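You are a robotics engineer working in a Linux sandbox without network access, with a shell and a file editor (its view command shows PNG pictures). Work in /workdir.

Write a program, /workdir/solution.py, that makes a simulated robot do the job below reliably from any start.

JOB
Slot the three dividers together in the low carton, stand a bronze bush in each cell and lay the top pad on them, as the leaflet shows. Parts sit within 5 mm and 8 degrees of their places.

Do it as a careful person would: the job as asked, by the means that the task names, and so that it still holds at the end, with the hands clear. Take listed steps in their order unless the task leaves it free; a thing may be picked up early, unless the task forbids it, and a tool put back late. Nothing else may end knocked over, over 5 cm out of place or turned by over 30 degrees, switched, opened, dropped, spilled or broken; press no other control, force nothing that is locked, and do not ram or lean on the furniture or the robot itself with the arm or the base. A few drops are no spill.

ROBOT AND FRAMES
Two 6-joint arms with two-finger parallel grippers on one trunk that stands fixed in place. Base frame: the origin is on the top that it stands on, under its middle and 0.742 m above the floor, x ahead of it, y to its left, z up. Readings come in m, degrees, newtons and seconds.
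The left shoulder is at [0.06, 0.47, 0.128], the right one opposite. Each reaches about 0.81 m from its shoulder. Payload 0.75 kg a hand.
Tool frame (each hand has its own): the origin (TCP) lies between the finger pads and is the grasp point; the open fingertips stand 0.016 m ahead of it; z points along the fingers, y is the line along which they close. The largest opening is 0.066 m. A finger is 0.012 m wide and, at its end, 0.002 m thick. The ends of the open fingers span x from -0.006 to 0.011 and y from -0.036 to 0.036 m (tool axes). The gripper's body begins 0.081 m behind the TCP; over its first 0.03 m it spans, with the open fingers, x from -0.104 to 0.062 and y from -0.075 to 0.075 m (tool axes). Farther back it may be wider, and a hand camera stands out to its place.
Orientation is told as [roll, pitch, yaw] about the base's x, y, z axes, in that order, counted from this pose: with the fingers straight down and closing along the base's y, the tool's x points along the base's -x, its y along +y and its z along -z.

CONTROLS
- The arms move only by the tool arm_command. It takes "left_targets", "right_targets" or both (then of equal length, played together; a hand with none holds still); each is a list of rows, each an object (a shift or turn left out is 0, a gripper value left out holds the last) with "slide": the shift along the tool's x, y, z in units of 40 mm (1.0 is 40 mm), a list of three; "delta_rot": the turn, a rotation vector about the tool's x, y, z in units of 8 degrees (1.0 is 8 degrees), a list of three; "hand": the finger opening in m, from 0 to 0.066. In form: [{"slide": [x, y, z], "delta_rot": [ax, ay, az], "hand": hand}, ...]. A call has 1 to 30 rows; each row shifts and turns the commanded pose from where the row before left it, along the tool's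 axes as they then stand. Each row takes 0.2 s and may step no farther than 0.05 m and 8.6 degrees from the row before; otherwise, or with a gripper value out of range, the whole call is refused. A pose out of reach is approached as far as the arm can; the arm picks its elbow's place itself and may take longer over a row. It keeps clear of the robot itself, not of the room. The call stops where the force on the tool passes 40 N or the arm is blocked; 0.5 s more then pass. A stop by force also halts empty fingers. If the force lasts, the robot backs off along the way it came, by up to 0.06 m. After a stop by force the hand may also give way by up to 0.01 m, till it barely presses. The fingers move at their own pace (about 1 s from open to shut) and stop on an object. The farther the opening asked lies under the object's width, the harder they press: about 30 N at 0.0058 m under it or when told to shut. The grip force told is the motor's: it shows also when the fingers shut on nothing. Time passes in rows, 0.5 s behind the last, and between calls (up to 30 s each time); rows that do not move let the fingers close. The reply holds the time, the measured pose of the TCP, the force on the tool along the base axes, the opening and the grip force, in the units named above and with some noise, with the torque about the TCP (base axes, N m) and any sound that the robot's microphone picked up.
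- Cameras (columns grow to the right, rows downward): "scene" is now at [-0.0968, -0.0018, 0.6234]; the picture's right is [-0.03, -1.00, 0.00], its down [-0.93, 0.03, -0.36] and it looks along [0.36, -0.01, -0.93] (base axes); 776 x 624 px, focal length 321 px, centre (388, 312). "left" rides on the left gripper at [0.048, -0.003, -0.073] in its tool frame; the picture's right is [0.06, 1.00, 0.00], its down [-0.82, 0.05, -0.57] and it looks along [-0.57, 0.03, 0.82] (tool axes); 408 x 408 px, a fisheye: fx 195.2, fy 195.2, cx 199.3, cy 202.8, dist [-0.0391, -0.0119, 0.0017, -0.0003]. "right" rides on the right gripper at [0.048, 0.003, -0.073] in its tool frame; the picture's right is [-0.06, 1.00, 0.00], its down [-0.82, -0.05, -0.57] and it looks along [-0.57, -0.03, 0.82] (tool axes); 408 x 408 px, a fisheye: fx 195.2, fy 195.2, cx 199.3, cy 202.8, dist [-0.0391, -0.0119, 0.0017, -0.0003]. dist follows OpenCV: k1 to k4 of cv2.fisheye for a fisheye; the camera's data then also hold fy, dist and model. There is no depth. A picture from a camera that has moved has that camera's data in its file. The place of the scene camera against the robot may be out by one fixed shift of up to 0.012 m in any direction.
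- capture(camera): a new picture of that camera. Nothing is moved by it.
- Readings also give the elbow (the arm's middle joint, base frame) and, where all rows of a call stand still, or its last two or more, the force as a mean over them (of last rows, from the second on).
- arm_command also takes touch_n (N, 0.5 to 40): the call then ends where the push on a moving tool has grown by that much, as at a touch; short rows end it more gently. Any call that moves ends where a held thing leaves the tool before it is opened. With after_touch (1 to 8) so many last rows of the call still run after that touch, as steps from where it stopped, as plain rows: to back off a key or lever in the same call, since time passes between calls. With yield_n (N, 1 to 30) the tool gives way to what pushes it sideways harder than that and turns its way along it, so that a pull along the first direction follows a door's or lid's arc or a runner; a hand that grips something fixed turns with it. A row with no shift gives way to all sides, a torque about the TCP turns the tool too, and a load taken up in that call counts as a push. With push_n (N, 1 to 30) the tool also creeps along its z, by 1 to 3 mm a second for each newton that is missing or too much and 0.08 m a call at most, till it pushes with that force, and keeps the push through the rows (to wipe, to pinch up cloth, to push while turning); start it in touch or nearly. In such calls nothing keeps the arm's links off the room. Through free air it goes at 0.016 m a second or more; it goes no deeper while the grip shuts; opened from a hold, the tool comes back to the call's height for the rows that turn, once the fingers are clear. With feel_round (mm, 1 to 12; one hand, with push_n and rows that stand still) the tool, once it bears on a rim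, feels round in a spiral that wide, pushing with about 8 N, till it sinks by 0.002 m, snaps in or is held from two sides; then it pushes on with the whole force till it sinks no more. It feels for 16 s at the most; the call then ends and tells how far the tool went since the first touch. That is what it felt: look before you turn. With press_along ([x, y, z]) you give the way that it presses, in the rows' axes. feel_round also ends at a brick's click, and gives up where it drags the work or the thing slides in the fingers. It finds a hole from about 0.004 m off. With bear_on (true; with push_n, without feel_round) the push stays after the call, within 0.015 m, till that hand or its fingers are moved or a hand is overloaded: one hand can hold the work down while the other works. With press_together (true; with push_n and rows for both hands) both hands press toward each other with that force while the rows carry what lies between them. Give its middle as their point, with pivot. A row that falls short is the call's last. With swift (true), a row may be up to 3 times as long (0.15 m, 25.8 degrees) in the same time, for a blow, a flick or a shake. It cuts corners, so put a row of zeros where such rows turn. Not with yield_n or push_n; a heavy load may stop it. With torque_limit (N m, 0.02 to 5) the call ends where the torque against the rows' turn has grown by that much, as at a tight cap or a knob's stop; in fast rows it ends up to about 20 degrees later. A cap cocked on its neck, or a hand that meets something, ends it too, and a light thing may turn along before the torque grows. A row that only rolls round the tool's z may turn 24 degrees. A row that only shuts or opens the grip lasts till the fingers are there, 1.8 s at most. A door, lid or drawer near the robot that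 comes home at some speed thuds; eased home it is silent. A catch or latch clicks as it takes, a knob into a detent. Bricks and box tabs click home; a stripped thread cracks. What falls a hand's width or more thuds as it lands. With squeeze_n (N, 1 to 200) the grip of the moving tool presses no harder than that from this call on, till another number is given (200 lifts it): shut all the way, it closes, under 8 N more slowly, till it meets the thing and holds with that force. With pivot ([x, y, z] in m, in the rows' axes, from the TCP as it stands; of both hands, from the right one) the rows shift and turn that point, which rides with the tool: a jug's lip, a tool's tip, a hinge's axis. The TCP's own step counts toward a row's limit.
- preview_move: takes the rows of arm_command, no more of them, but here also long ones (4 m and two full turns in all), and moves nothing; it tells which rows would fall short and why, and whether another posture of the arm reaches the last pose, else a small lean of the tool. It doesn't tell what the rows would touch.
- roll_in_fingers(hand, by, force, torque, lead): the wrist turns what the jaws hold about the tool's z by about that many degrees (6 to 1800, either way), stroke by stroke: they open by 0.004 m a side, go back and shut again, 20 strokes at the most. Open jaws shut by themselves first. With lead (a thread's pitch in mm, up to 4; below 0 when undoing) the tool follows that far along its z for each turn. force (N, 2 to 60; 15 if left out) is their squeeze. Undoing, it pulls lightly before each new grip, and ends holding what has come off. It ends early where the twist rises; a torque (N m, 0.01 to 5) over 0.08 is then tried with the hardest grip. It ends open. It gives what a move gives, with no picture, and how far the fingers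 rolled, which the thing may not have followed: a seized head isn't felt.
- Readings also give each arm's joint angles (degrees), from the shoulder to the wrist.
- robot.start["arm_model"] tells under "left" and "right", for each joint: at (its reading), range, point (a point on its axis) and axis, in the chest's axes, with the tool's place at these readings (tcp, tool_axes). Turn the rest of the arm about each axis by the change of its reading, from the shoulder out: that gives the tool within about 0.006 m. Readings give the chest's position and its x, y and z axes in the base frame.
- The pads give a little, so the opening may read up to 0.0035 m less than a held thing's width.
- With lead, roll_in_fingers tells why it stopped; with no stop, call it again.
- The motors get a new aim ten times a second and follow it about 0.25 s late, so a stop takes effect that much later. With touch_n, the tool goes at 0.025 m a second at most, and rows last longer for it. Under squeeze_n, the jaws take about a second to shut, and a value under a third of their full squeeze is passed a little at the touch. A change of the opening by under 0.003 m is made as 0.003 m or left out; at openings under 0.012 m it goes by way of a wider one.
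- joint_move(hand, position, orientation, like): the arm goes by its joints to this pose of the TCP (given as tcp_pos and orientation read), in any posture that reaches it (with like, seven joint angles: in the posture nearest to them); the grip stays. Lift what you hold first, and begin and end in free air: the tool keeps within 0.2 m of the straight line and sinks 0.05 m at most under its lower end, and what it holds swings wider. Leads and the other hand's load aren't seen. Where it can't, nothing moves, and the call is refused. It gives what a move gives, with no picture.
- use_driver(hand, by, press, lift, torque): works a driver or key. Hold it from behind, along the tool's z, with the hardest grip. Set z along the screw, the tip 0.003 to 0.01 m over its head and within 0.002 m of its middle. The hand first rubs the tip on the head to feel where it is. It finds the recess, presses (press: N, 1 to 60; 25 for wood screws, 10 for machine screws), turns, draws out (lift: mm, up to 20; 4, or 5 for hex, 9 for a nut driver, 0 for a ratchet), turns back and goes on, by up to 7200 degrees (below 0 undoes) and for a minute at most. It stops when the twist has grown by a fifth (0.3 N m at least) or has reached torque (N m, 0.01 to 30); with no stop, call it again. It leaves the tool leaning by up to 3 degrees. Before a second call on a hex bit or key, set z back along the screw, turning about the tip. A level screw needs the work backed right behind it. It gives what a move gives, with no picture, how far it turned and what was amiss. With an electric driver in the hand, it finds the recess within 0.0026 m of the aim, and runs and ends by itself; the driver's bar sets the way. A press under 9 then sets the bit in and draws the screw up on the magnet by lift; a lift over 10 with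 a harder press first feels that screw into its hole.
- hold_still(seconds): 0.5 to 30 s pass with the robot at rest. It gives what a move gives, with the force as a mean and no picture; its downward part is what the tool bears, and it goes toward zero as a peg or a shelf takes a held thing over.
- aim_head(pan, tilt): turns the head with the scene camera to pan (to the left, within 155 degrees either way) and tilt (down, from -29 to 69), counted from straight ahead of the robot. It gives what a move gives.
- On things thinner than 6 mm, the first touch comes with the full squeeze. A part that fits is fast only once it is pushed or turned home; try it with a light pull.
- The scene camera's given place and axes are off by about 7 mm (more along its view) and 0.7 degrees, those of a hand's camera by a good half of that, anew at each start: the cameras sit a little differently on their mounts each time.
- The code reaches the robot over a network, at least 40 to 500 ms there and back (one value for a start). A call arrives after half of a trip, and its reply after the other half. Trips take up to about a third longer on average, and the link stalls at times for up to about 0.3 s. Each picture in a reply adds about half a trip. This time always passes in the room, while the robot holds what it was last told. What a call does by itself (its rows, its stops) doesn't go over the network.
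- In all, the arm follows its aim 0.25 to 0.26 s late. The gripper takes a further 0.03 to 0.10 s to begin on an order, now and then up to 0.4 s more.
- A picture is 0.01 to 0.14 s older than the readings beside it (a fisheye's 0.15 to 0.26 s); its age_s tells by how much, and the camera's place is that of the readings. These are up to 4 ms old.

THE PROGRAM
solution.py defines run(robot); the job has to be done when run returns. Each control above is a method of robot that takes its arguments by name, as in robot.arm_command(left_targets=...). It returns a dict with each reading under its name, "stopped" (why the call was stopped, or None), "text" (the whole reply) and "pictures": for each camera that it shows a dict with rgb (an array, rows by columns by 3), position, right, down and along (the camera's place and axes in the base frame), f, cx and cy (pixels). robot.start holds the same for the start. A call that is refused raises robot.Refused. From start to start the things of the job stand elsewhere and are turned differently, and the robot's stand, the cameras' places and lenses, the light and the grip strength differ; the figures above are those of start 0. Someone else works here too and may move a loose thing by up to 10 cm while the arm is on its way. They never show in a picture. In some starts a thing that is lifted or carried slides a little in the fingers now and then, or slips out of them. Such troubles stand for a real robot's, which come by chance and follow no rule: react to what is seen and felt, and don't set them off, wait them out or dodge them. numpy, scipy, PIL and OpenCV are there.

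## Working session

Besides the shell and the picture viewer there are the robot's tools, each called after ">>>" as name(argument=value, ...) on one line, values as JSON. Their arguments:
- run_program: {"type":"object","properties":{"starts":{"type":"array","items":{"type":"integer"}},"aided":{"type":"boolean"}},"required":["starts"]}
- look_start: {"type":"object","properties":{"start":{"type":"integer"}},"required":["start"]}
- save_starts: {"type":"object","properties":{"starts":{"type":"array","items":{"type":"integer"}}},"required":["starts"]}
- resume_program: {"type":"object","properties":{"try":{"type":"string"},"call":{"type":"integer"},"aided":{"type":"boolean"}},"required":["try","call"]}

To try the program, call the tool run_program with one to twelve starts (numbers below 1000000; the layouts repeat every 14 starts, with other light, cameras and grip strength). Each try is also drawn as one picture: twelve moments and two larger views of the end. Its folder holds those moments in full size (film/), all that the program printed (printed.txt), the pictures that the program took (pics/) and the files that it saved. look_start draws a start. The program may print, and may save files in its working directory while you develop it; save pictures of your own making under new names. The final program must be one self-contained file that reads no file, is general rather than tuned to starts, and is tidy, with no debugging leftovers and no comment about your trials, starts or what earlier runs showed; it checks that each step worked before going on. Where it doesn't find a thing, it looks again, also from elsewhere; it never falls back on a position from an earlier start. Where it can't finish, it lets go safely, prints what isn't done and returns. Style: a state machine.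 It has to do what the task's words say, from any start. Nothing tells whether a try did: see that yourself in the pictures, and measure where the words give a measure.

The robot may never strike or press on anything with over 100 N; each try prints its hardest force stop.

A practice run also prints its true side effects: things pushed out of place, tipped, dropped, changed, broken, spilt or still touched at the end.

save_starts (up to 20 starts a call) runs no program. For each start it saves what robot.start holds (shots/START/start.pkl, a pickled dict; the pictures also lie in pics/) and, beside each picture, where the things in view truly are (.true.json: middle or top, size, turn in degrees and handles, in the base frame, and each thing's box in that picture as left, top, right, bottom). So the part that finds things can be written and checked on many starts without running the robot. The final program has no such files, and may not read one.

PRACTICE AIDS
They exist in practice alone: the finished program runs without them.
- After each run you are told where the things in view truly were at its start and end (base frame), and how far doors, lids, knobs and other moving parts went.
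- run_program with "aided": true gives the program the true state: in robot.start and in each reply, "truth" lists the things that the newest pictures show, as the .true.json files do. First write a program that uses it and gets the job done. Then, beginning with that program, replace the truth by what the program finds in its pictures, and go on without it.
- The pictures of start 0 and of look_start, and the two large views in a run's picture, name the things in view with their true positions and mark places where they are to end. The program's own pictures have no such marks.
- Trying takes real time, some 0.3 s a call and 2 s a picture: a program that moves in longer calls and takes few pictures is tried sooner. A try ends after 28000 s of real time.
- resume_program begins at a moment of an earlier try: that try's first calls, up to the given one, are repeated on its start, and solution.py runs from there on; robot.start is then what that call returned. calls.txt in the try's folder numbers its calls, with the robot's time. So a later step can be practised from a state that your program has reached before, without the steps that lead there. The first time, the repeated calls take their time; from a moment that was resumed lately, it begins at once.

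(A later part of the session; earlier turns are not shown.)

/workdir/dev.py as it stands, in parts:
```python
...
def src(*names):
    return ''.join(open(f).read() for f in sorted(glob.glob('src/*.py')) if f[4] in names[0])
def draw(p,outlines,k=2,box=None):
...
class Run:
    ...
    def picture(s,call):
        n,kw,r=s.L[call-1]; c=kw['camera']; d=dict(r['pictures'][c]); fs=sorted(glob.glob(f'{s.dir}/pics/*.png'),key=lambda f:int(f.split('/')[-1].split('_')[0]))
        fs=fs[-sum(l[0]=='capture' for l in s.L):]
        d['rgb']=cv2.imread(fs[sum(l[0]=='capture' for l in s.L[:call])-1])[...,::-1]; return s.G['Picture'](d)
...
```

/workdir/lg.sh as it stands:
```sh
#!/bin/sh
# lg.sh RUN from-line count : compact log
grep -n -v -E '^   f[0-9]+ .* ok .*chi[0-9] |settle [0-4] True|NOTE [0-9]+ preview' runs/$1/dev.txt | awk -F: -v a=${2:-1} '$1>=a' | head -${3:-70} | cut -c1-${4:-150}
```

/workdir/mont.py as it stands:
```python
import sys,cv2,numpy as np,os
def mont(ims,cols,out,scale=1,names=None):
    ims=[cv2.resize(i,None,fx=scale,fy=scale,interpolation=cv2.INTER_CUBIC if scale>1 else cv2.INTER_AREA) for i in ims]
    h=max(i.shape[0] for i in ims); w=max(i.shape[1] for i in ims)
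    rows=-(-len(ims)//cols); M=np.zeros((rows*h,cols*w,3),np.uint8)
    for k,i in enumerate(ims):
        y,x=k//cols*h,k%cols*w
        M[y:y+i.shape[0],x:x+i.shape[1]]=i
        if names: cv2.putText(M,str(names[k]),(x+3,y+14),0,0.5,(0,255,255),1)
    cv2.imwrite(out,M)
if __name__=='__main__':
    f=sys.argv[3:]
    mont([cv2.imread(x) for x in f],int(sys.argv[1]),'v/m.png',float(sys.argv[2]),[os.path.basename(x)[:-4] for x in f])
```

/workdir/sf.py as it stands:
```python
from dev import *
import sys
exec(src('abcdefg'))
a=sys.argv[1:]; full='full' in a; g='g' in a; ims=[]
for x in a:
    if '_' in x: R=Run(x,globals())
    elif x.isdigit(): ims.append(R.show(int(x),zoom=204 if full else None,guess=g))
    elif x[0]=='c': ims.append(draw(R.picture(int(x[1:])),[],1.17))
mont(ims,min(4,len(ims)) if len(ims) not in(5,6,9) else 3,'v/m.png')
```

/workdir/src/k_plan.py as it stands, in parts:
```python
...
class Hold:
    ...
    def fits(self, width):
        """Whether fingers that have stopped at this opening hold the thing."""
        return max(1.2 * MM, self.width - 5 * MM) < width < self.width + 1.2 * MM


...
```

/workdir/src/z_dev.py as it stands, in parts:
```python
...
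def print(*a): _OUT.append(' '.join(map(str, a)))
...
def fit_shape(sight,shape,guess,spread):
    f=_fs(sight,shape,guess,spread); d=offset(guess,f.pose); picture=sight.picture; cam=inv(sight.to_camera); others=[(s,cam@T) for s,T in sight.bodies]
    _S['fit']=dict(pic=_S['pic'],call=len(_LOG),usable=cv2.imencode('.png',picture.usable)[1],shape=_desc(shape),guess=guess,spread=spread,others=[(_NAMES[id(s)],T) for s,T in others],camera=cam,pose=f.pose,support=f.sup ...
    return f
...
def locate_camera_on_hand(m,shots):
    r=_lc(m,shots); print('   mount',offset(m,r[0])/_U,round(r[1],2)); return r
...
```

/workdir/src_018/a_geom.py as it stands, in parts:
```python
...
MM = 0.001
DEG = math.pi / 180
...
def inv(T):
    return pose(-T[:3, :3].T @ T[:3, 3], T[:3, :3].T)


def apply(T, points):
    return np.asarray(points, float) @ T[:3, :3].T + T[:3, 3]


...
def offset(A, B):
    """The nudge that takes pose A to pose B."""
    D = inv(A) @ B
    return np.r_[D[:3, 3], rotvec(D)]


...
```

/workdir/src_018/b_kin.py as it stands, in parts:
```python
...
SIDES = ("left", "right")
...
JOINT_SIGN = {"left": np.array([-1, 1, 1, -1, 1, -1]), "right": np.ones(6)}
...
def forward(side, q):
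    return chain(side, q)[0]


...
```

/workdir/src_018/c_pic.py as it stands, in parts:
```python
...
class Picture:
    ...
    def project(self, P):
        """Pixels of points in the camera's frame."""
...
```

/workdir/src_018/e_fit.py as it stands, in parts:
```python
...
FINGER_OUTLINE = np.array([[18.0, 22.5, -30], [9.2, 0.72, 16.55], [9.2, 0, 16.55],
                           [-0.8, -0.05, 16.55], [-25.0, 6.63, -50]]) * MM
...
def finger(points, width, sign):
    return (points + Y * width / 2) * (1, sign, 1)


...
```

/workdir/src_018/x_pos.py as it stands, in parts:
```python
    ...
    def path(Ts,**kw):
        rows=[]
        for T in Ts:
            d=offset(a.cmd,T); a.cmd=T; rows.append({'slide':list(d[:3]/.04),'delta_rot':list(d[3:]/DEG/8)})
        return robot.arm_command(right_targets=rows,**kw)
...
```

>>> run_program(starts=[180,161,162,163,164,165], aided=true)

```text
start 180: the program ran to its end; ended at 1987 s after 2157 calls; force stops 0; side effects: none; picture: runs/021_start180/film.png
truly, at the start (base frame, m): long divider middle [0.159, -0.26, 0.03], turned 111.0 degrees; short divider middle [0.122, -0.275, 0.03], turned 111.0 degrees; short divider middle [0.085, -0.289, 0.03], turned 111.0 degrees; bronze bush middle [0.209, -0.128, 0.009], turned 96.0 degrees; bronze bush middle [0.138, 0.363, 0.009], turned 153.0 degrees; bronze bush middle [0.186, 0.129, 0.009], turned -82.0 degrees; bronze bush middle [0.231, -0.059, 0.009], turned 28.0 degrees; bronze bush middle [0.24, 0.046, 0.009], turned 81.0 degrees; bronze bush middle [0.253, 0.126, 0.009], turned -4.0 degrees; top pad middle [0.018, 0.167, 0.007], turned -133.0 degrees; low carton middle [0.116, -0.047, 0.026], turned 92.0 degrees; divider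 holder middle [0.122, -0.275, 0.006], turned 111.0 degrees
truly, at the end (base frame, m): top pad middle [0.117, -0.045, 0.063], turned -88.0 degrees; divider holder middle [0.121, -0.276, 0.006], turned 111.0 degrees
Setback: injected slip.
Setback: injected slip.
Setback: the bush cannot be taken as it lies.
Setback: the left arm did not get there: out of reach.
Setback: the bush cannot be taken as it lies.
Setback: injected slip.
Done: the dividers, the bushes and the top pad are in the carton.
cpu 318

start 161: the program ran to its end; ended at 1788 s after 979 calls; force stops 0; side effects: none; picture: runs/021_start161/film.png
truly, at the start (base frame, m): long divider middle [0.15, -0.305, 0.032], turned 78.0 degrees; short divider middle [0.111, -0.297, 0.032], turned 78.0 degrees; short divider middle [0.072, -0.289, 0.032], turned 78.0 degrees; bronze bush middle [0.207, 0.279, 0.011], turned -19.0 degrees; bronze bush middle [0.069, 0.177, 0.011], turned -52.0 degrees; bronze bush middle [0.186, 0.148, 0.011], turned -36.0 degrees; bronze bush middle [0.104, 0.096, 0.011], turned -46.0 degrees; bronze bush middle [0.161, -0.136, 0.011], turned 170.0 degrees; bronze bush middle [0.199, 0.376, 0.011], turned -124.0 degrees; top pad middle [0.05, 0.273, 0.009], turned -21.0 degrees; low carton middle [0.105, -0.032, 0.028], turned 95.0 degrees; divider holder middle [0.111, -0.297, 0.008], turned 78.0 degrees
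truly, at the end (base frame, m): top pad middle [0.104, -0.031, 0.065], turned -85.0 degrees; divider holder middle [0.112, -0.298, 0.008], turned 78.0 degrees
Setback: injected slip.
Setback: injected slip.
Setback: the fingers missed the bush.
Setback: the fingers missed the bush.
Done: the dividers, the bushes and the top pad are in the carton.
cpu 214

start 162: the program ran to its end; ended at 2217 s after 1244 calls; force stops 0; side effects: none; picture: runs/021_start162/film.png
truly, at the start (base frame, m): long divider middle [0.211, -0.321, 0.03], turned 55.0 degrees; short divider middle [0.178, -0.298, 0.03], turned 55.0 degrees; short divider middle [0.146, -0.275, 0.03], turned 55.0 degrees; bronze bush middle [-0.094, 0.332, 0.009], turned -131.0 degrees; bronze bush middle [0.229, 0.368, 0.009], turned 167.0 degrees; bronze bush middle [0.124, 0.303, 0.009], turned -103.0 degrees; bronze bush middle [0.187, 0.186, 0.009], turned 164.0 degrees; bronze bush middle [0.105, 0.198, 0.009], turned -144.0 degrees; bronze bush middle [0.161, 0.101, 0.009], turned 176.0 degrees; top pad middle [-0.1, 0.243, 0.007], turned -8.0 degrees; low carton middle [0.126, -0.016, 0.026], turned 91.0 degrees; divider holder middle [0.178, -0.298, 0.006], turned 55.0 degrees
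truly, at the end (base frame, m): top pad middle [0.127, -0.018, 0.063], turned -89.0 degrees; divider holder middle [0.178, -0.298, 0.006], turned 55.0 degrees
Setback: the bush is not in its place.
Setback: the fingers missed the bush.
Setback: injected slip.
Setback: injected slip.
Setback: injected slip.
Done: the dividers, the bushes and the top pad are in the carton.
cpu 256

start 163: the program ran to its end; ended at 1608 s after 950 calls; force stops 0; side effects: none; picture: runs/021_start163/film.png
truly, at the start (base frame, m): long divider middle [0.103, -0.276, 0.035], turned 93.0 degrees; short divider middle [0.063, -0.278, 0.035], turned 93.0 degrees; short divider middle [0.024, -0.28, 0.035], turned 93.0 degrees; bronze bush middle [0.066, -0.123, 0.014], turned 143.0 degrees; bronze bush middle [0.148, -0.165, 0.014], turned -16.0 degrees; bronze bush middle [0.15, 0.351, 0.014], turned -168.0 degrees; bronze bush middle [0.231, 0.248, 0.014], turned 101.0 degrees; bronze bush middle [-0.099, 0.164, 0.014], turned -65.0 degrees; bronze bush middle [0.139, 0.242, 0.014], turned -160.0 degrees; top pad middle [0.085, 0.15, 0.012], turned -3.0 degrees; low carton middle [0.126, 0.009, 0.031], turned 90.0 degrees; divider holder middle [0.063, -0.278, 0.011], turned 93.0 degrees
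truly, at the end (base frame, m): bronze bush middle [0.106, 0.049, 0.03], turned 56.0 degrees; top pad middle [0.128, 0.009, 0.068], turned 90.0 degrees; divider holder middle [0.063, -0.278, 0.011], turned 92.0 degrees
Setback: injected slip.
Done: the dividers, the bushes and the top pad are in the carton.
cpu 200

start 164: the program ran to its end; ended at 1480 s after 1036 calls; force stops 13, the hardest at 48 N; side effects: none; picture: runs/021_start164/film.png
truly, at the start (base frame, m): long divider middle [0.191, 0.283, 0.034], turned -109.0 degrees; short divider middle [0.228, 0.27, 0.034], turned -109.0 degrees; short divider middle [0.266, 0.258, 0.034], turned -109.0 degrees; bronze bush middle [0.122, -0.087, 0.013], turned 61.0 degrees; bronze bush middle [0.266, -0.002, 0.013], turned 3.0 degrees; bronze bush middle [-0.034, -0.108, 0.013], turned 82.0 degrees; bronze bush middle [0.011, -0.194, 0.013], turned -179.0 degrees; bronze bush middle [0.056, -0.328, 0.013], turned 101.0 degrees; bronze bush middle [0.204, -0.219, 0.013], turned 173.0 degrees; top pad middle [0.11, -0.23, 0.011], turned -80.0 degrees; leaflet middle [0.482, 0.145, 0.131], turned -86.0 degrees; divider holder middle [0.228, 0.27, 0.01], turned -109.0 degrees; low carton middle [0.142, 0.052, 0.03], turned -91.0 degrees
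truly, at the end (base frame, m): long divider middle [0.15, 0.196, 0.007], turned -162.0 degrees; short divider middle [0.218, 0.151, 0.0], turned -88.0 degrees; short divider middle [0.142, 0.033, 0.028], turned -2.0 degrees; bronze bush middle [0.122, -0.087, 0.013], turned 61.0 degrees; bronze bush middle [0.266, -0.002, 0.013], turned 3.0 degrees; bronze bush middle [-0.034, -0.108, 0.013], turned 82.0 degrees; bronze bush middle [0.011, -0.194, 0.013], turned -179.0 degrees; bronze bush middle [0.056, -0.328, 0.013], turned 101.0 degrees; bronze bush middle [0.204, -0.219, 0.013], turned 173.0 degrees; top pad middle [0.11, -0.23, 0.011], turned -80.0 degrees; divider holder middle [0.224, 0.278, 0.01], turned -108.0 degrees; leaflet middle [0.482, 0.145, 0.131], turned -86.0 degrees
Setback: the short divider caught on an edge.
Setback: the short divider caught on an edge.
Setback: the short divider caught on an edge.
Setback: the short divider caught on an edge.
Setback: the short divider caught on an edge.
...27
Setback: the left arm did not get there: stopped in row 2 (left hand): the force on the tool passed its limit 
Not done, still to be packed: short divider, bush, bush, bush, bush, bush, bush, top pad.
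cpu 146

start 165: the program ran to its end; ended at 2822 s after 1439 calls; force stops 1, the hardest at 49 N; side effects: none; picture: runs/021_start165/film.png
truly, at the start (base frame, m): long divider middle [0.158, -0.259, 0.032], turned 80.0 degrees; short divider middle [0.119, -0.251, 0.032], turned 80.0 degrees; short divider middle [0.08, -0.244, 0.032], turned 80.0 degrees; bronze bush middle [0.315, 0.215, 0.011], turned -115.0 degrees; bronze bush middle [0.127, 0.242, 0.011], turned 74.0 degrees; bronze bush middle [0.21, 0.342, 0.011], turned -57.0 degrees; bronze bush middle [0.243, -0.063, 0.011], turned 18.0 degrees; bronze bush middle [0.187, 0.038, 0.011], turned 159.0 degrees; bronze bush middle [0.25, 0.103, 0.011], turned -130.0 degrees; top pad middle [-0.017, 0.13, 0.009], turned 42.0 degrees; low carton middle [0.103, -0.091, 0.028], turned 83.0 degrees; divider holder middle [0.119, -0.251, 0.008], turned 80.0 degrees
truly, at the end (base frame, m): long divider middle [0.103, -0.089, 0.025], turned 83.0 degrees; bronze bush middle [0.126, -0.055, 0.026], turned -52.0 degrees; bronze bush middle [0.09, -0.049, 0.026], turned 74.0 degrees; top pad middle [0.102, -0.092, 0.064], turned 83.0 degrees; divider holder middle [0.119, -0.251, 0.008], turned 79.0 degrees
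Setback: injected slip.
Setback: the fingers missed the short divider.
Setback: the right arm did not get there: stopped in row 1 (right hand): the force on the tool passed its limi
Setback: the bush is not in its place.
Setback: the fingers missed the bush.
Setback: injected slip.
Done: the dividers, the bushes and the top pad are in the carton.
cpu 397
```

```bash
cd /workdir && ./lg.sh 021_start164 28 110 190
```

```text
28:   hold usual [ 0.  0. 41.] points [ 0.  0. -1.] closes [0. 1. 0.] opening 0.022 from divider holder
29:[108s c62] pick left long divider [194. 296.   8.] [-56. -18. 129.   3.  69.  49.] 0.066
30:   f21 left divider holder@table ok s0.76 n367 chi33 2.4 -9.5 -7.6 0.3 0.4 -0.7
35:   f25 left divider holder@table ok s0.77 n482 chi15 -0.1 -0.1 1.7 0.2 0.2 0.0
38:   grip 0.0032 33.2
39:   f27 left divider holder@table ok s0.83 n321 chi28 -0.2 -2.0 1.9 0.0 0.3 0.6
41:[124s c77] carry left long divider [188. 294.  82.] [-59. -20. 131.   4.  69.  46.] 0.0032
42:   f29 left long divider@left NO s0.72 n84 chi43 0.6 -2.2 0.1 -0.5 -1.1 0.4
43:   f30 left long divider@left ok s0.72 n84 chi39 0.6 -2.2 0.2 -0.5 -1.1 0.4
44:[137s c83] enter left long divider [145.  60.  77.] [-80.  19.  86.   3.  76. -13.] 0.0032
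49:   lower 76..65 -0.2 0.5 -0.6 | 1.7 0.6 -0.8 | 1.1 0.3 0.3
55:   lower 62..53 0.4 0.2 0.6 | 0.3 -0.1 -0.1
56:[144s c93] insert
62:   lower 51..-1 0.1 0.2 -0.1 | 0.3 0.0 0.1 | -0.1 0.4 -0.8 | 0.2 -0.2 0.4 | 0.1 -0.3 0.7 | 0.2 0.3 0.2 | 0.3 -0.5 -0.2 | 0.1 -0.1 -0.1 | 0.0 0.4 -0.3 | 0.1 0.2 0.6 | 0.1 0.5 -0.1 | 0.3 0.
63:   f43 right carton@table NO s0.55 n95 chi1 -0.2 -0.0 -0.2 -0.1 -0.0 -0.0
65:   f45 left carton@table ok s0.62 n180 chi13 0.8 0.3 1.4 0.0 -0.1 0.3
68:[160s c112] release
69:[169s c117] check
76:   BELIEF long (0.3 -0.1 6.5 y-0 t0)
77:   TRUE long (0 0 30 y0 t0)
78:[169s c119] survey
79:[184s c125] choose
80:   hold usual [-18.   0.  42.] points [ 0.  0. -1.] closes [0. 1. 0.] opening 0.02 from divider holder
81:[190s c127] pick left short divider [227. 282.   8.] [-49. -15. 128.   3.  68.  54.] 0.0656
84:   f56 left divider holder@table ok s0.78 n449 chi13 0.6 -0.4 -1.4 -0.0 -0.2 0.1
90:   grip 0.0032 32.9
91:   f60 left divider holder@table ok s0.80 n307 chi15 -0.7 -3.3 1.0 -0.2 0.3 0.3
93:[206s c142] carry left short divider [224. 280.  81.] [-50. -15. 128.   3.  68.  54.] 0.0032
94:   f62 left short divider@left ok s0.55 n32 chi13 5.6 -0.8 -2.8 -0.1 -3.5 -0.2
95:[221s c148] enter left short divider [145.  41.  78.] [ -81.   21.   83.   -0.   76. -109.] 0.0032
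97:   f64 left carton@table ok s0.81 n130 chi22 2.6 -3.4 0.1 -0.3 -0.2 0.0
100:   lower 76..65 -0.5 -0.6 0.3 | -0.0 -0.1 -0.3 | 0.4 0.8 -0.1
102:   f68 left carton@table ok s0.77 n151 chi18 0.9 -1.5 -0.0 -0.0 0.2 0.0
103:   f69 right short divider@left ok s0.71 n54 chi12 -1.7 -0.5 8.5 0.3 -2.5 -0.2
106:   lower 62..53 -1.0 0.1 0.2 | 0.2 -0.3 0.5
107:[229s c158] insert
109:   f72 left carton@table ok s0.77 n180 chi14 -0.1 -1.6 1.0 -0.0 -0.0 -0.0
113:   lower 51..-1 -0.6 -0.0 -0.2 | -0.7 -0.4 -0.1 | -0.4 -0.3 0.3 | -0.4 0.2 -0.0 | -0.6 -0.2 0.0 | -0.4 0.2 -0.4 | -0.4 -0.4 -0.9 | -0.6 0.8 -0.5 | -0.7 1.4 -0.4 | -0.1 -1.4 0.6 | 0.2 -1.
114:Setback: the short divider caught on an edge.
115:[246s c175] recover
116:[257s c180] carry left short divider [145.  39.  87.] [-82.  20.  83.   3.  77. -85.] 0.0032
118:[265s c185] enter left short divider [146.  42.  77.] [ -82.   21.   83.    4.   76. -111.] 0.0032
123:   lower 76..65 0.2 0.7 -1.6 | -1.8 0.2 -0.8 | -0.1 0.1 0.8
129:   lower 62..53 0.8 -0.1 -1.0 | 0.8 -0.3 0.2
130:[272s c195] insert
136:   lower 51..-1 0.5 -0.3 0.3 | 0.2 0.2 0.5 | 0.1 0.8 0.3 | 0.4 -0.1 -0.0 | -1.4 -0.2 -0.2 | 0.1 -0.3 0.2 | 0.1 0.1 -0.8 | 0.4 -0.4 -0.1 | 0.5 -0.6 2.8 | 0.7 -1.4 6.1 | 0.7 -1.9 6.0 | 0.8
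137:Setback: the short divider caught on an edge.
138:[288s c210] recover
139:[299s c215] carry left short divider [146.  40.  91.] [-82.  19.  83.   3.  78. -84.] 0.0032
141:[307s c220] enter left short divider [145.  43.  75.] [ -82.   21.   84.    3.   76. -110.] 0.0032
146:   lower 76..65 1.3 -0.7 0.7 | 1.3 -0.3 -0.4 | 0.6 0.0 -1.5
152:   lower 62..53 -1.5 -0.5 -1.3 | -0.6 -0.4 -0.9
153:[314s c230] insert
159:   lower 51..-1 1.4 0.6 -0.5 | 1.0 -0.3 0.7 | 1.1 0.3 -0.0 | 0.8 0.0 0.2 | 0.8 0.4 0.2 | 0.7 0.2 -0.1 | 0.4 0.1 0.0 | 0.4 0.3 -0.8 | 0.6 -0.3 2.0 | 0.7 -0.9 5.7 | 0.9 -1.5 5.5 | 1.1 -2.2
160:Setback: the short divider caught on an edge.
161:[330s c246] recover
162:[342s c251] carry left short divider [145.  40.  91.] [-82.  19.  84.   3.  77. -84.] 0.0032
164:[350s c256] enter left short divider [145.  41.  77.] [ -82.   21.   84.    3.   76. -110.] 0.0032
169:   lower 76..65 -0.1 0.2 -0.6 | -0.1 0.3 -1.3 | -0.1 -0.6 -0.3
175:   lower 62..53 -0.1 -0.1 -0.7 | 0.2 -0.6 1.7
176:[356s c266] insert
182:   lower 51..-1 0.7 -0.1 0.1 | 0.8 0.5 -0.3 | 0.7 0.6 0.1 | 0.4 0.3 -0.5 | 0.4 0.1 -0.4 | 0.3 0.4 -0.7 | -0.1 0.0 -0.0 | 0.2 -0.8 0.2 | 0.2 -0.5 0.8 | 0.2 -1.0 4.6 | 0.3 -1.3 4.6 | 0.3 -
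183:Setback: the short divider caught on an edge.
184:[371s c281] recover
185:[383s c286] carry left short divider [146.  40.  91.] [-82.  19.  83.   4.  77. -84.] 0.0032
187:[391s c291] enter left short divider [145.  42.  75.] [ -82.   21.   84.    3.   76. -110.] 0.0032
192:   lower 76..65 -0.9 0.3 -1.5 | -1.2 1.0 -1.0 | -1.3 -0.3 0.1
198:   lower 62..53 -0.6 0.2 0.0 | -0.5 0.1 -0.1
199:[398s c301] insert
205:   lower 51..-1 -0.1 0.2 0.5 | 0.2 -0.1 0.1 | 1.1 0.6 -0.1 | 1.0 0.4 -0.3 | 0.9 0.4 0.5 | -0.9 -0.2 -0.2 | 0.4 -0.6 -0.5 | 0.3 -0.5 0.4 | 0.6 -0.9 1.5 | 0.9 -1.1 4.3 | 0.9 -1.5 4.2 | 1.0
206:Setback: the short divider caught on an edge.
207:[412s c316] recover
208:[424s c321] carry left short divider [145.  40.  90.] [-82.  19.  84.   3.  77. -84.] 0.0032
209:[424s c321] lay_aside
211:[442s c331] survey
212:[448s c335] choose
213:   hold usual [-18.   0.  42.] points [ 0.  0. -1.] closes [0. 1. 0.] opening 0.02 from table
214:[455s c337] pick left short divider [189. 172.  -5.] [-68.  -1. 116.   3.  66.  17.] 0.0658
220:   grip 0.0032 33.0
221:[469s c350] carry left short divider [187. 172.  70.] [-69.  -2. 115.   3.  66.  17.] 0.0032
222:   f131 left short divider@left ok s0.72 n35 chi27 4.0 -1.8 -1.7 -0.7 -2.5 0.1
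223:[479s c355] enter left short divider [143.  42.  79.] [-80.  20.  85.   6.  76.  70.] 0.0032
225:   f133 left carton@table ok s0.71 n177 chi15 0.8 1.5 -0.8 -0.2 0.0 -0.3
227:   f135 left short divider@left ok s0.67 n36 chi11 0.3 -0.5 -0.0 0.1 0.4 0.4
228:   lower 76..65 -2.1 0.4 -0.6 | -1.2 -0.1 0.1 | -1.0 -0.5 0.6
234:   lower 62..53 -0.5 -0.6 0.5 | -0.7 -0.5 0.1
235:[486s c365] insert
237:   f141 left carton@table ok s0.72 n167 chi15 0.4 1.5 0.4 -0.0 0.1 -0.3
241:   lower 51..-1 -0.1 0.9 0.0 | -0.1 0.3 0.2 | -0.1 0.8 0.5 | -0.2 -0.3 1.1 | -0.3 -0.0 0.3 | -0.1 -0.2 0.5 | -0.4 0.0 0.7 | -0.5 -0.8 0.3 | -0.3 -1.0 2.8 | -0.6 -1.9 4.1 | -0.6 -2.2 3.8 
242:Setback: the short divider caught on an edge.
243:[502s c381] recover
244:[514s c386] carry left short divider [143.  43.  90.] [-80.  19.  84.   5.  76.  98.] 0.0032
246:[531s c392] enter left short divider [143.  40.  78.] [ -81.   21.   84.    1.   76. -108.] 0.0032
251:   lower 76..65 0.3 0.5 1.2 | 0.3 0.9 0.0 | 0.3 0.5 0.0
257:   lower 62..53 -0.4 0.1 -0.8 | -0.6 -0.0 -0.7
258:[539s c403] insert
260:   f154 left carton@table ok s0.86 n155 chi11 -0.4 -1.2 0.9 -0.1 -0.0 -0.1
264:   lower 51..-1 0.4 0.3 0.5 | 0.1 1.1 0.4 | 0.4 0.5 0.2 | 0.3 0.7 -0.0 | 0.1 0.5 -0.3 | 0.2 -0.0 0.1 | 0.4 -0.5 0.1 | 0.1 0.2 -0.0 | 0.8 -0.1 0.8 | 0.8 -0.8 3.8 | 0.8 -1.0 3.6 | 1.0 -1.2
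265:Setback: the short divider caught on an edge.
266:[556s c421] recover
267:[567s c426] carry left short divider [146.  39.  90.] [-82.  20.  83.   3.  78. -84.] 0.0032
269:[576s c431] enter left short divider [142.  43.  74.] [ -81.   21.   84.    1.   76. -109.] 0.0032
274:   lower 76..65 0.0 -0.8 0.6 | 0.8 0.4 0.2 | 1.0 -0.2 1.5
280:   lower 62..53 -0.2 0.8 -0.3 | -0.1 -1.6 1.0
281:[583s c442] insert
287:   lower 51..-1 0.1 -0.1 0.2 | 0.3 0.0 -0.3 | 0.3 -0.4 -0.2 | 0.2 0.5 -0.1 | 0.2 -0.0 0.1 | 0.2 -0.5 0.4 | 0.2 0.2 -0.0 | 0.4 0.1 0.2 | 0.5 0.0 0.5 | 0.7 -0.7 3.2 | 1.0 -1.0 1.8 | 0.9 -1
288:Setback: the short divider caught on an edge.
289:[601s c460] recover
290:[612s c465] carry left short divider [145.  40.  86.] [-82.  19.  84.   3.  77. -84.] 0.0032
292:[621s c470] enter left short divider [144.  41.  76.] [ -82.   21.   84.    3.   76. -110.] 0.0032
```

```bash
cd /workdir && head -27 runs/021_start164/dev.txt | cut -c1-150; sed -n '94,112p' runs/021_start164/dev.txt | cut -c1-120; grep -h mount runs/02[01]*/dev.txt; python3 sf.py 021_start164 29 62 69 70 73 74 89 90
```

```text
[0s c0] set_up
   mount [-4.3 -5.1 10.3  0.2  0.2 -0.6] 0.31
   mount [-2.9  3.2 -7.3  0.   0.   0.4] 0.79
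[19s c16] gauge
   f0 scene carton@table ok s0.81 n107 chi0 -1.4 -1.8 -3.6 -0.0 -0.2 -1.0
   f1 scene divider holder@table ok s0.80 n229 chi5 3.7 -4.2 6.9 -0.0 1.1 -0.4
   f2 scene top pad@table ok s0.90 n74 chi6 0.3 2.0 8.7 -0.1 1.1 -1.7
   f3 scene bush@table ok s0.95 n20 chi0 -0.0 1.3 -1.1 3.7 0.0 -0.0
   f4 scene bush@table ok s0.79 n37 chi1 -1.9 1.3 0.3 -4.2 -0.1 -0.1
   f5 scene bush@table ok s0.86 n37 chi0 -0.9 0.2 -0.1 2.4 -0.0 0.1
   f6 scene bush@table ok s0.86 n32 chi0 -0.8 1.2 -1.6 0.7 -0.0 -0.0
   f7 scene bush@table ok s0.79 n34 chi0 -0.9 -0.0 -0.8 1.0 0.0 0.0
   f8 scene bush@table ok s0.71 n29 chi0 0.0 -0.1 0.3 1.4 -0.0 -0.0
   f9 left carton@table ok s0.64 n162 chi11 -25.4 -8.3 -11.4 -2.5 0.3 3.8
   f10 left carton@table ok s0.82 n210 chi13 1.7 2.9 0.4 -0.2 -0.7 -0.2
   f11 left carton@table ok s0.75 n217 chi16 -3.2 -2.9 0.1 0.2 0.4 0.2
   f12 left carton@table NO s0.72 n211 chi50 -1.4 -12.2 1.3 -0.9 0.6 1.1
   f13 left carton@table NO s0.52 n202 chi31 -0.0 10.0 1.1 1.5 -0.6 -0.6
   f14 left carton@table ok s0.72 n217 chi16 -4.0 -0.9 -0.6 -0.3 -0.1 0.4
   f15 right carton@table ok s0.71 n183 chi3 -10.9 -5.5 9.7 -1.5 0.3 2.9
   f16 right carton@table ok s0.78 n216 chi2 0.5 0.4 0.8 0.1 0.2 0.1
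   f17 right carton@table ok s0.74 n195 chi1 -0.2 -0.0 0.3 0.0 -0.3 0.1
   f18 right carton@table ok s0.70 n195 chi4 1.2 -2.9 0.4 -0.6 -0.5 -0.1
   f19 right carton@table ok s0.74 n197 chi2 0.5 0.6 0.9 -0.2 -0.1 0.1
   f20 right carton@table ok s0.76 n204 chi4 0.3 -0.2 1.4 -0.0 0.1 -0.1
[102s c59] survey
[102s c60] choose
   f62 left short divider@left ok s0.55 n32 chi13 5.6 -0.8 -2.8 -0.1 -3.5 -0.2
[221s c148] enter left short divider [145.  41.  78.] [ -81.   21.   83.   -0.   76. -109.] 0.0032
   f63 right carton@table ok s0.70 n88 chi1 1.0 -0.5 0.4 -0.1 -0.2 -0.2
   f64 left carton@table ok s0.81 n130 chi22 2.6 -3.4 0.1 -0.3 -0.2 0.0
   f65 right short divider@left ok s0.69 n55 chi7 -6.5 -0.3 2.4 -0.1 3.3 0.1
   f66 left short divider@left ok s0.68 n38 chi9 0.4 -1.1 -7.4 -0.8 3.2 0.9
   lower 76..65 -0.5 -0.6 0.3 | -0.0 -0.1 -0.3 | 0.4 0.8 -0.1
   f67 right carton@table ok s0.69 n84 chi1 -0.1 -0.0 -0.3 0.0 -0.0 -0.1
   f68 left carton@table ok s0.77 n151 chi18 0.9 -1.5 -0.0 -0.0 0.2 0.0
   f69 right short divider@left ok s0.71 n54 chi12 -1.7 -0.5 8.5 0.3 -2.5 -0.2
   f70 left short divider@left ok s0.71 n39 chi5 0.6 -0.3 0.4 0.2 -0.3 0.1
   settle 1 True [-0.7  0.4 -1.1] 0.2
   lower 62..53 -1.0 0.1 0.2 | 0.2 -0.3 0.5
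[229s c158] insert
   f71 right carton@table ok s0.64 n94 chi5 -0.0 -0.4 -0.3 0.1 -0.1 0.0
   f72 left carton@table ok s0.77 n180 chi14 -0.1 -1.6 1.0 -0.0 -0.0 -0.0
   f73 right short divider@left ok s0.65 n44 chi0 0.3 -0.0 -0.6 -0.0 0.2 0.0
   f74 left short divider@left ok s0.71 n38 chi1 0.5 -0.2 0.2 0.0 -0.6 -0.0
   settle 1 True [-0.6 -0.2  0.7] 0.2
   mount [-1.5  4.8 -0.4  0.1  0.3  0.1] 0.79
   mount [-0.2 -1.6 -3.  -0.   0.   0. ] 0.79
   mount [-4.2  0.9  3.7 -0.1  0.1  0.1] 0.77
   mount [-0.9  3.2  0.3 -0.  -0.1  0.2] 0.78
   mount [ 0.5 -5.2 -1.1 -0.1  0.1  0.1] 0.78
   mount [-3.   0.9  2.2  0.  -0.   0.2] 0.79
   mount [ 3.8  4.7  9.4 -0.1  0.2  0.2] 0.79
   mount [ 1.5  3.6  2.9  0.2 -0.1 -0.2] 0.76
   mount [ 1.8  1.6  5.6 -0.1 -0.1  0.2] 0.79
   mount [ 1.6  2.6  3.7  0.   0.  -0.2] 0.79
   mount [-2.8 -5.5 -3.   0.1  0.  -0.1] 0.78
   mount [-0.8 -1.2 -7.   0.  -0.1  0. ] 0.76
   mount [ 0.4  0.6  2.1  0.1  0.1 -0. ] 0.79
   mount [ 1.5  2.5 -6.   0.1  0.1  0. ] 0.78
   mount [ 5.   2.3  5.7 -0.1  0.   0.1] 0.76
   mount [ 3.8  3.3  1.6  0.  -0.   0.3] 0.79
   mount [ 2.2  3.8 -3.9 -0.   0.1 -0.1] 0.8
   mount [-0.3  2.6  4.9  0.   0.1  0.3] 0.79
   mount [-4.3 -5.1 10.3  0.2  0.2 -0.6] 0.31
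   mount [-2.9  3.2 -7.3  0.   0.   0.4] 0.79
   mount [-1.6 -2.9  3.9  0.   0.2  0. ] 0.79
   mount [ 2.6 -0.5 -3.  -0.   0.   0.1] 0.79
   mount [ 2.6 -0.4 -8.8  0.   0.3  0.3] 0.79
   mount [ 0.5 -1.6  8.8  0.   0.1  0.4] 0.79
```

View /workdir/v/m.png

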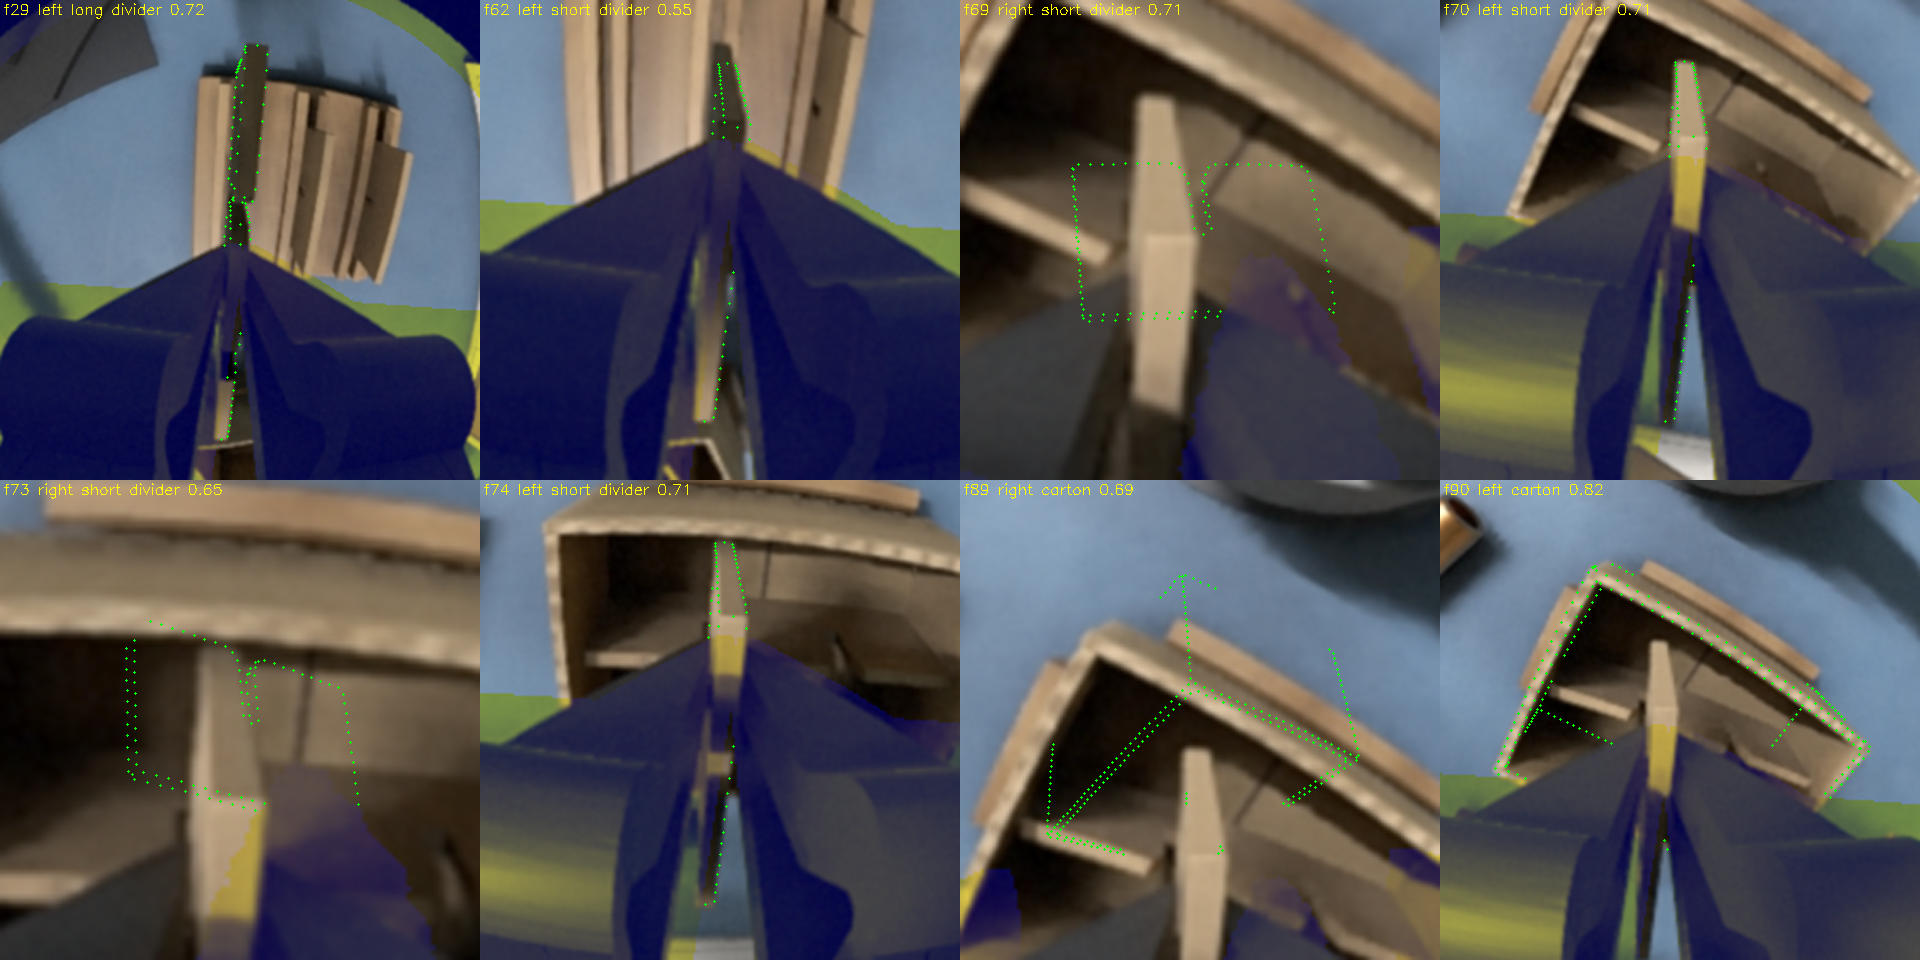

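```bash
cd /workdir && cat dev.py | head -70; sed -i "s/_S\['fit'\]=dict(pic=_S\['pic'\],call=len(_LOG),/_S['fit']=dict(pic=_S['pic'],call=getattr(picture,'call',len(_LOG)),/" src/z_dev.py; head -20 runs/021_start164/calls.txt | cut -c1-120; ls runs/021_start164/pics | head -8
```

```text
import pickle,cv2,numpy as np,glob,json
from mont import mont
np.set_printoptions(precision=2,suppress=True,linewidth=200)
def load(run):
    st,L=pickle.load(open(glob.glob(f'runs/{run}/log.pkl')[0],'rb'))
    return st,L
def pic(r,c):
    p=dict(r['pictures'][c])
    if p['rgb'].ndim<3: p['rgb']=cv2.imdecode(p['rgb'],1)
    return p
def shot(s):
    d=pickle.load(open(f'shots/{s}/start.pkl','rb')); d['truth']=json.load(open(f'shots/{s}/pics/000_scene.true.json'))['things']; return d
def src(*names):
    return ''.join(open(f).read() for f in sorted(glob.glob('src/*.py')) if f[4] in names[0])
def draw(p,outlines,k=2,box=None):
    im=(255*(p.rgb[...,::-1].clip(0,255)/255)**0.8).astype(np.uint8); im[p.usable==0,0]=70
    x0,y0,x1,y1=box or (0,0,im.shape[1],im.shape[0])
    im=cv2.resize(im[y0:y1,x0:x1],None,fx=k,fy=k,interpolation=cv2.INTER_CUBIC)
    for o,c in zip(outlines,[(0,255,0),(0,0,255),(255,255,0),(255,0,255)]*9):
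        for u in (o.uv if hasattr(o,'uv') else o):
            x,y=((u-[x0,y0]+.5)*k-.5).round().astype(int)
            if 0<=x<im.shape[1] and 0<=y<im.shape[0]: cv2.circle(im,(x,y),1,c,-1)
    return im
def dims(G,shape,views,fix=(),free=True,reach=3):
    """least-squares corrections of the shape's coordinates"""
    rows=[];keys={}
    for p,T,oth in views:
        o=G['Outline'](p,shape,T,oth,T[:3,2])
        if len(o.uv)<5: continue
        idx=[np.argmin(((shape.points-q)**2).sum(1)) for q in o.points]; tg=shape.tangents[idx]
        miss,tr=G['assign'](*o.steps(p,reach),np.zeros(len(idx)),reach/3)
        sl=p.slope(G['apply'](T,o.points),o.normals)@T[:3,:3]; J=np.c_[sl,np.cross(o.points,sl)]; D=np.zeros((len(idx),80))
        for i,(q,t) in enumerate(zip(o.points,tg)):
            if abs(t).max()<.999: continue
            for a in range(3):
                if abs(t[a])<.1:
                    k=keys.setdefault((a,round(abs(q[a])*1000,2)),len(keys)); D[i,k]=sl[i,a]*(np.sign(q[a]) if a<2 else 1)*1e-3
        w=np.sqrt(tr*o.share); J=J*w[:,None];D=D*w[:,None];m=miss*w
        if free:
            Q=np.linalg.qr(J)[0]; D=D-Q@(Q.T@D); m=m-Q@(Q.T@m)
        rows.append((D,m))
    D=np.vstack([r[0] for r in rows]);m=np.concatenate([r[1] for r in rows]);H=D.T@D+np.eye(80)*.5
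    for k in fix: H[keys[k],keys[k]]+=1e8
    x=np.linalg.solve(H,D.T@m);sg=np.sqrt(np.diag(np.linalg.inv(H)))
    print('rms',m.std(),'; '.join(f"{'xyz'[k[0]]}{k[1]}->{k[1]+x[i]:.2f}({sg[i]:.2f})" for k,i in sorted(keys.items())))
class Run:
    def __init__(s,run,G):
        s.dir=glob.glob(f'runs/{run}')[0]; s.G=G; s.F=pickle.load(open(s.dir+'/fits.pkl','rb')); s.start,s.L=load(run)
    def picture(s,call):
        n,kw,r=s.L[call-1]; c=kw['camera']; d=dict(r['pictures'][c]); fs=sorted(glob.glob(f'{s.dir}/pics/*.png'),key=lambda f:int(f.split('/')[-1].split('_')[0]))
        fs=fs[-sum(l[0]=='capture' for l in s.L):]
        d['rgb']=cv2.imread(fs[sum(l[0]=='capture' for l in s.L[:call])-1])[...,::-1]; return s.G['Picture'](d)
    def get(s,i):
        f=s.F[i]; G=s.G; p=s.picture(f['call']); p.usable=cv2.imdecode(f['usable'],0)
        return p,G['Group']([(G[n],T) for n,T in f['shape']]),[(G[n],T) for n,T in f['others']],f
    def show(s,i,size=480,zoom=None,guess=False):
        p,sh,oth,f=s.get(i); G=s.G; si=G['Sight'](p,f['camera'],oth); o=[G['Outline'](si,sh,f[k]) for k in ('pose','guess')[:1+guess]]
        uv=p.project(G['apply'](si.to_camera@f['pose'],np.vstack(sh.hulls))).clip(0,p.usable.shape[::-1]); c=(uv.min(0)+uv.max(0))/2; h=int(min(204,zoom or max(np.ptp(uv,axis=0))/2+25)); c=np.clip(c,h,np.array(p.usable.shape[::-1])-h).astype(int)
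        im=draw(p,o,size/2/h,(*(c-h),*(c+h))); cv2.putText(im,f"f{i} {f['cam']} {f['name']} {f['support']:.2f}",(3,14),0,.5,(0,255,255),1); return im
1 1.1 s aim_head
2 1.1 s capture
3 1.5 s preview_move
4 4.7 s arm_command
5 5.5 s joint_move
6 5.5 s preview_move
7 9.9 s arm_command
8 10.7 s joint_move
9 12.4 s arm_command
10 12.5 s capture
11 14.4 s arm_command
12 14.5 s capture
13 16.6 s arm_command
14 16.7 s capture
15 18.7 s arm_command
16 18.7 s capture
17 19.0 s capture
18 28.8 s preview_move
19 34.4 s arm_command
20 34.4 s capture
000_left.json
000_left.png
000_right.json
000_right.png
000_scene.json
000_scene.png
002_scene.json
002_scene.png
```

```bash
cd /workdir && cat > t40.py <<'EOF'
# offline replay of finger calibration on all runs
from dev import *
import sys,os
exec(src('abcdefg'))
def cases(pat):
    for d in sorted(glob.glob(f'runs/{pat}')):
        if not os.path.exists(d+'/fits.pkl'): continue
        R=Run(d[5:],globals())
        for side in SIDES:
            cs=[i+1 for i,l in enumerate(R.L) if l[0]=='capture' and l[1]['camera']==side][:2]
            if len(cs)<2 or cs[1]>24: continue
            shots=[(R.picture(c),R.L[c-2][2][side+'_grip_width']) for c in cs]
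            q=np.delete(R.start[f"{side}_joint angles"],2)*DEG*JOINT_SIGN[side]
            yield d[5:],side,inv(forward(side,q))@Picture(R.start['pictures'][side]).told_pose,shots
if __name__=='__main__':
    ims=[];seen=set();A=[]
    for d,side,m,shots in cases(sys.argv[1]):
        if (d[4:],side) in seen: continue
        seen.add((d[4:],side))
        r,t=locate_camera_on_hand(m,shots); A.append(np.r_[offset(m,r)[:3]/MM,r[:3,3]/MM*(1,1 if side=='left' else -1,1),m[:3,3]/MM*(1,1 if side=='left' else -1,1),t])
        if t<.7 or len(sys.argv)>2: print(d,side,offset(m,r)/np.r_[[MM]*3,[DEG]*3],t,m[:3,3]/MM,r[:3,3]/MM)
        if len(sys.argv)>2:
            for p,w in shots: ims.append(draw(p,[np.vstack([p.project(apply(inv(r),np.linspace(a,b,20))) for s in(1,-1) for a,b in zip(finger(FINGER_OUTLINE,w,s),finger(FINGER_OUTLINE,w,s)[1:])])],1.17))
    A=np.array(A); print(len(A),A.mean(0),A.std(0),A.min(0),A.max(0),sep='\n')
    if ims: mont(ims,4,'v/m.png')
EOF
python3 t40.py '021_start164' v; python3 t40.py '0[12]*'
```

```text
021_start164 left [-1.49 -1.01 -3.1  -0.07  0.1  -0.06] 0.5973709326844661 [ 47.9   -2.56 -71.82] [ 50.42  -4.2  -73.78]
021_start164 right [-2.92  3.18 -7.55  0.01  0.04  0.36] 0.7867541972366493 [ 48.28   1.87 -71.49] [ 50.19  -0.92 -79.5 ]
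2
[ -2.2    1.08  -5.33  50.31  -1.64 -76.64  48.09  -2.21 -71.65   0.69]
[0.72 2.1  2.22 0.11 2.56 2.86 0.19 0.35 0.16 0.09]
[ -2.92  -1.01  -7.55  50.19  -4.2  -79.5   47.9   -2.56 -71.82   0.6 ]
[ -1.49   3.18  -3.1   50.42   0.92 -73.78  48.28  -1.87 -71.49   0.79]
021_start164 left [-1.49 -1.01 -3.1  -0.07  0.1  -0.06] 0.5973709326844661 [ 47.9   -2.56 -71.82] [ 50.42  -4.2  -73.78]
134
[  0.74   0.26  -0.93  48.29  -2.57 -72.82  48.    -2.11 -71.9    0.78]
[2.31 2.62 4.84 3.49 2.33 4.14 0.4  0.29 0.29 0.02]
[ -5.55  -6.27 -11.86  38.22  -9.09 -81.3   47.22  -2.7  -72.53   0.6 ]
[  7.08   6.74  13.39  55.98   3.48 -62.09  48.89  -1.45 -70.77   0.8 ]
```

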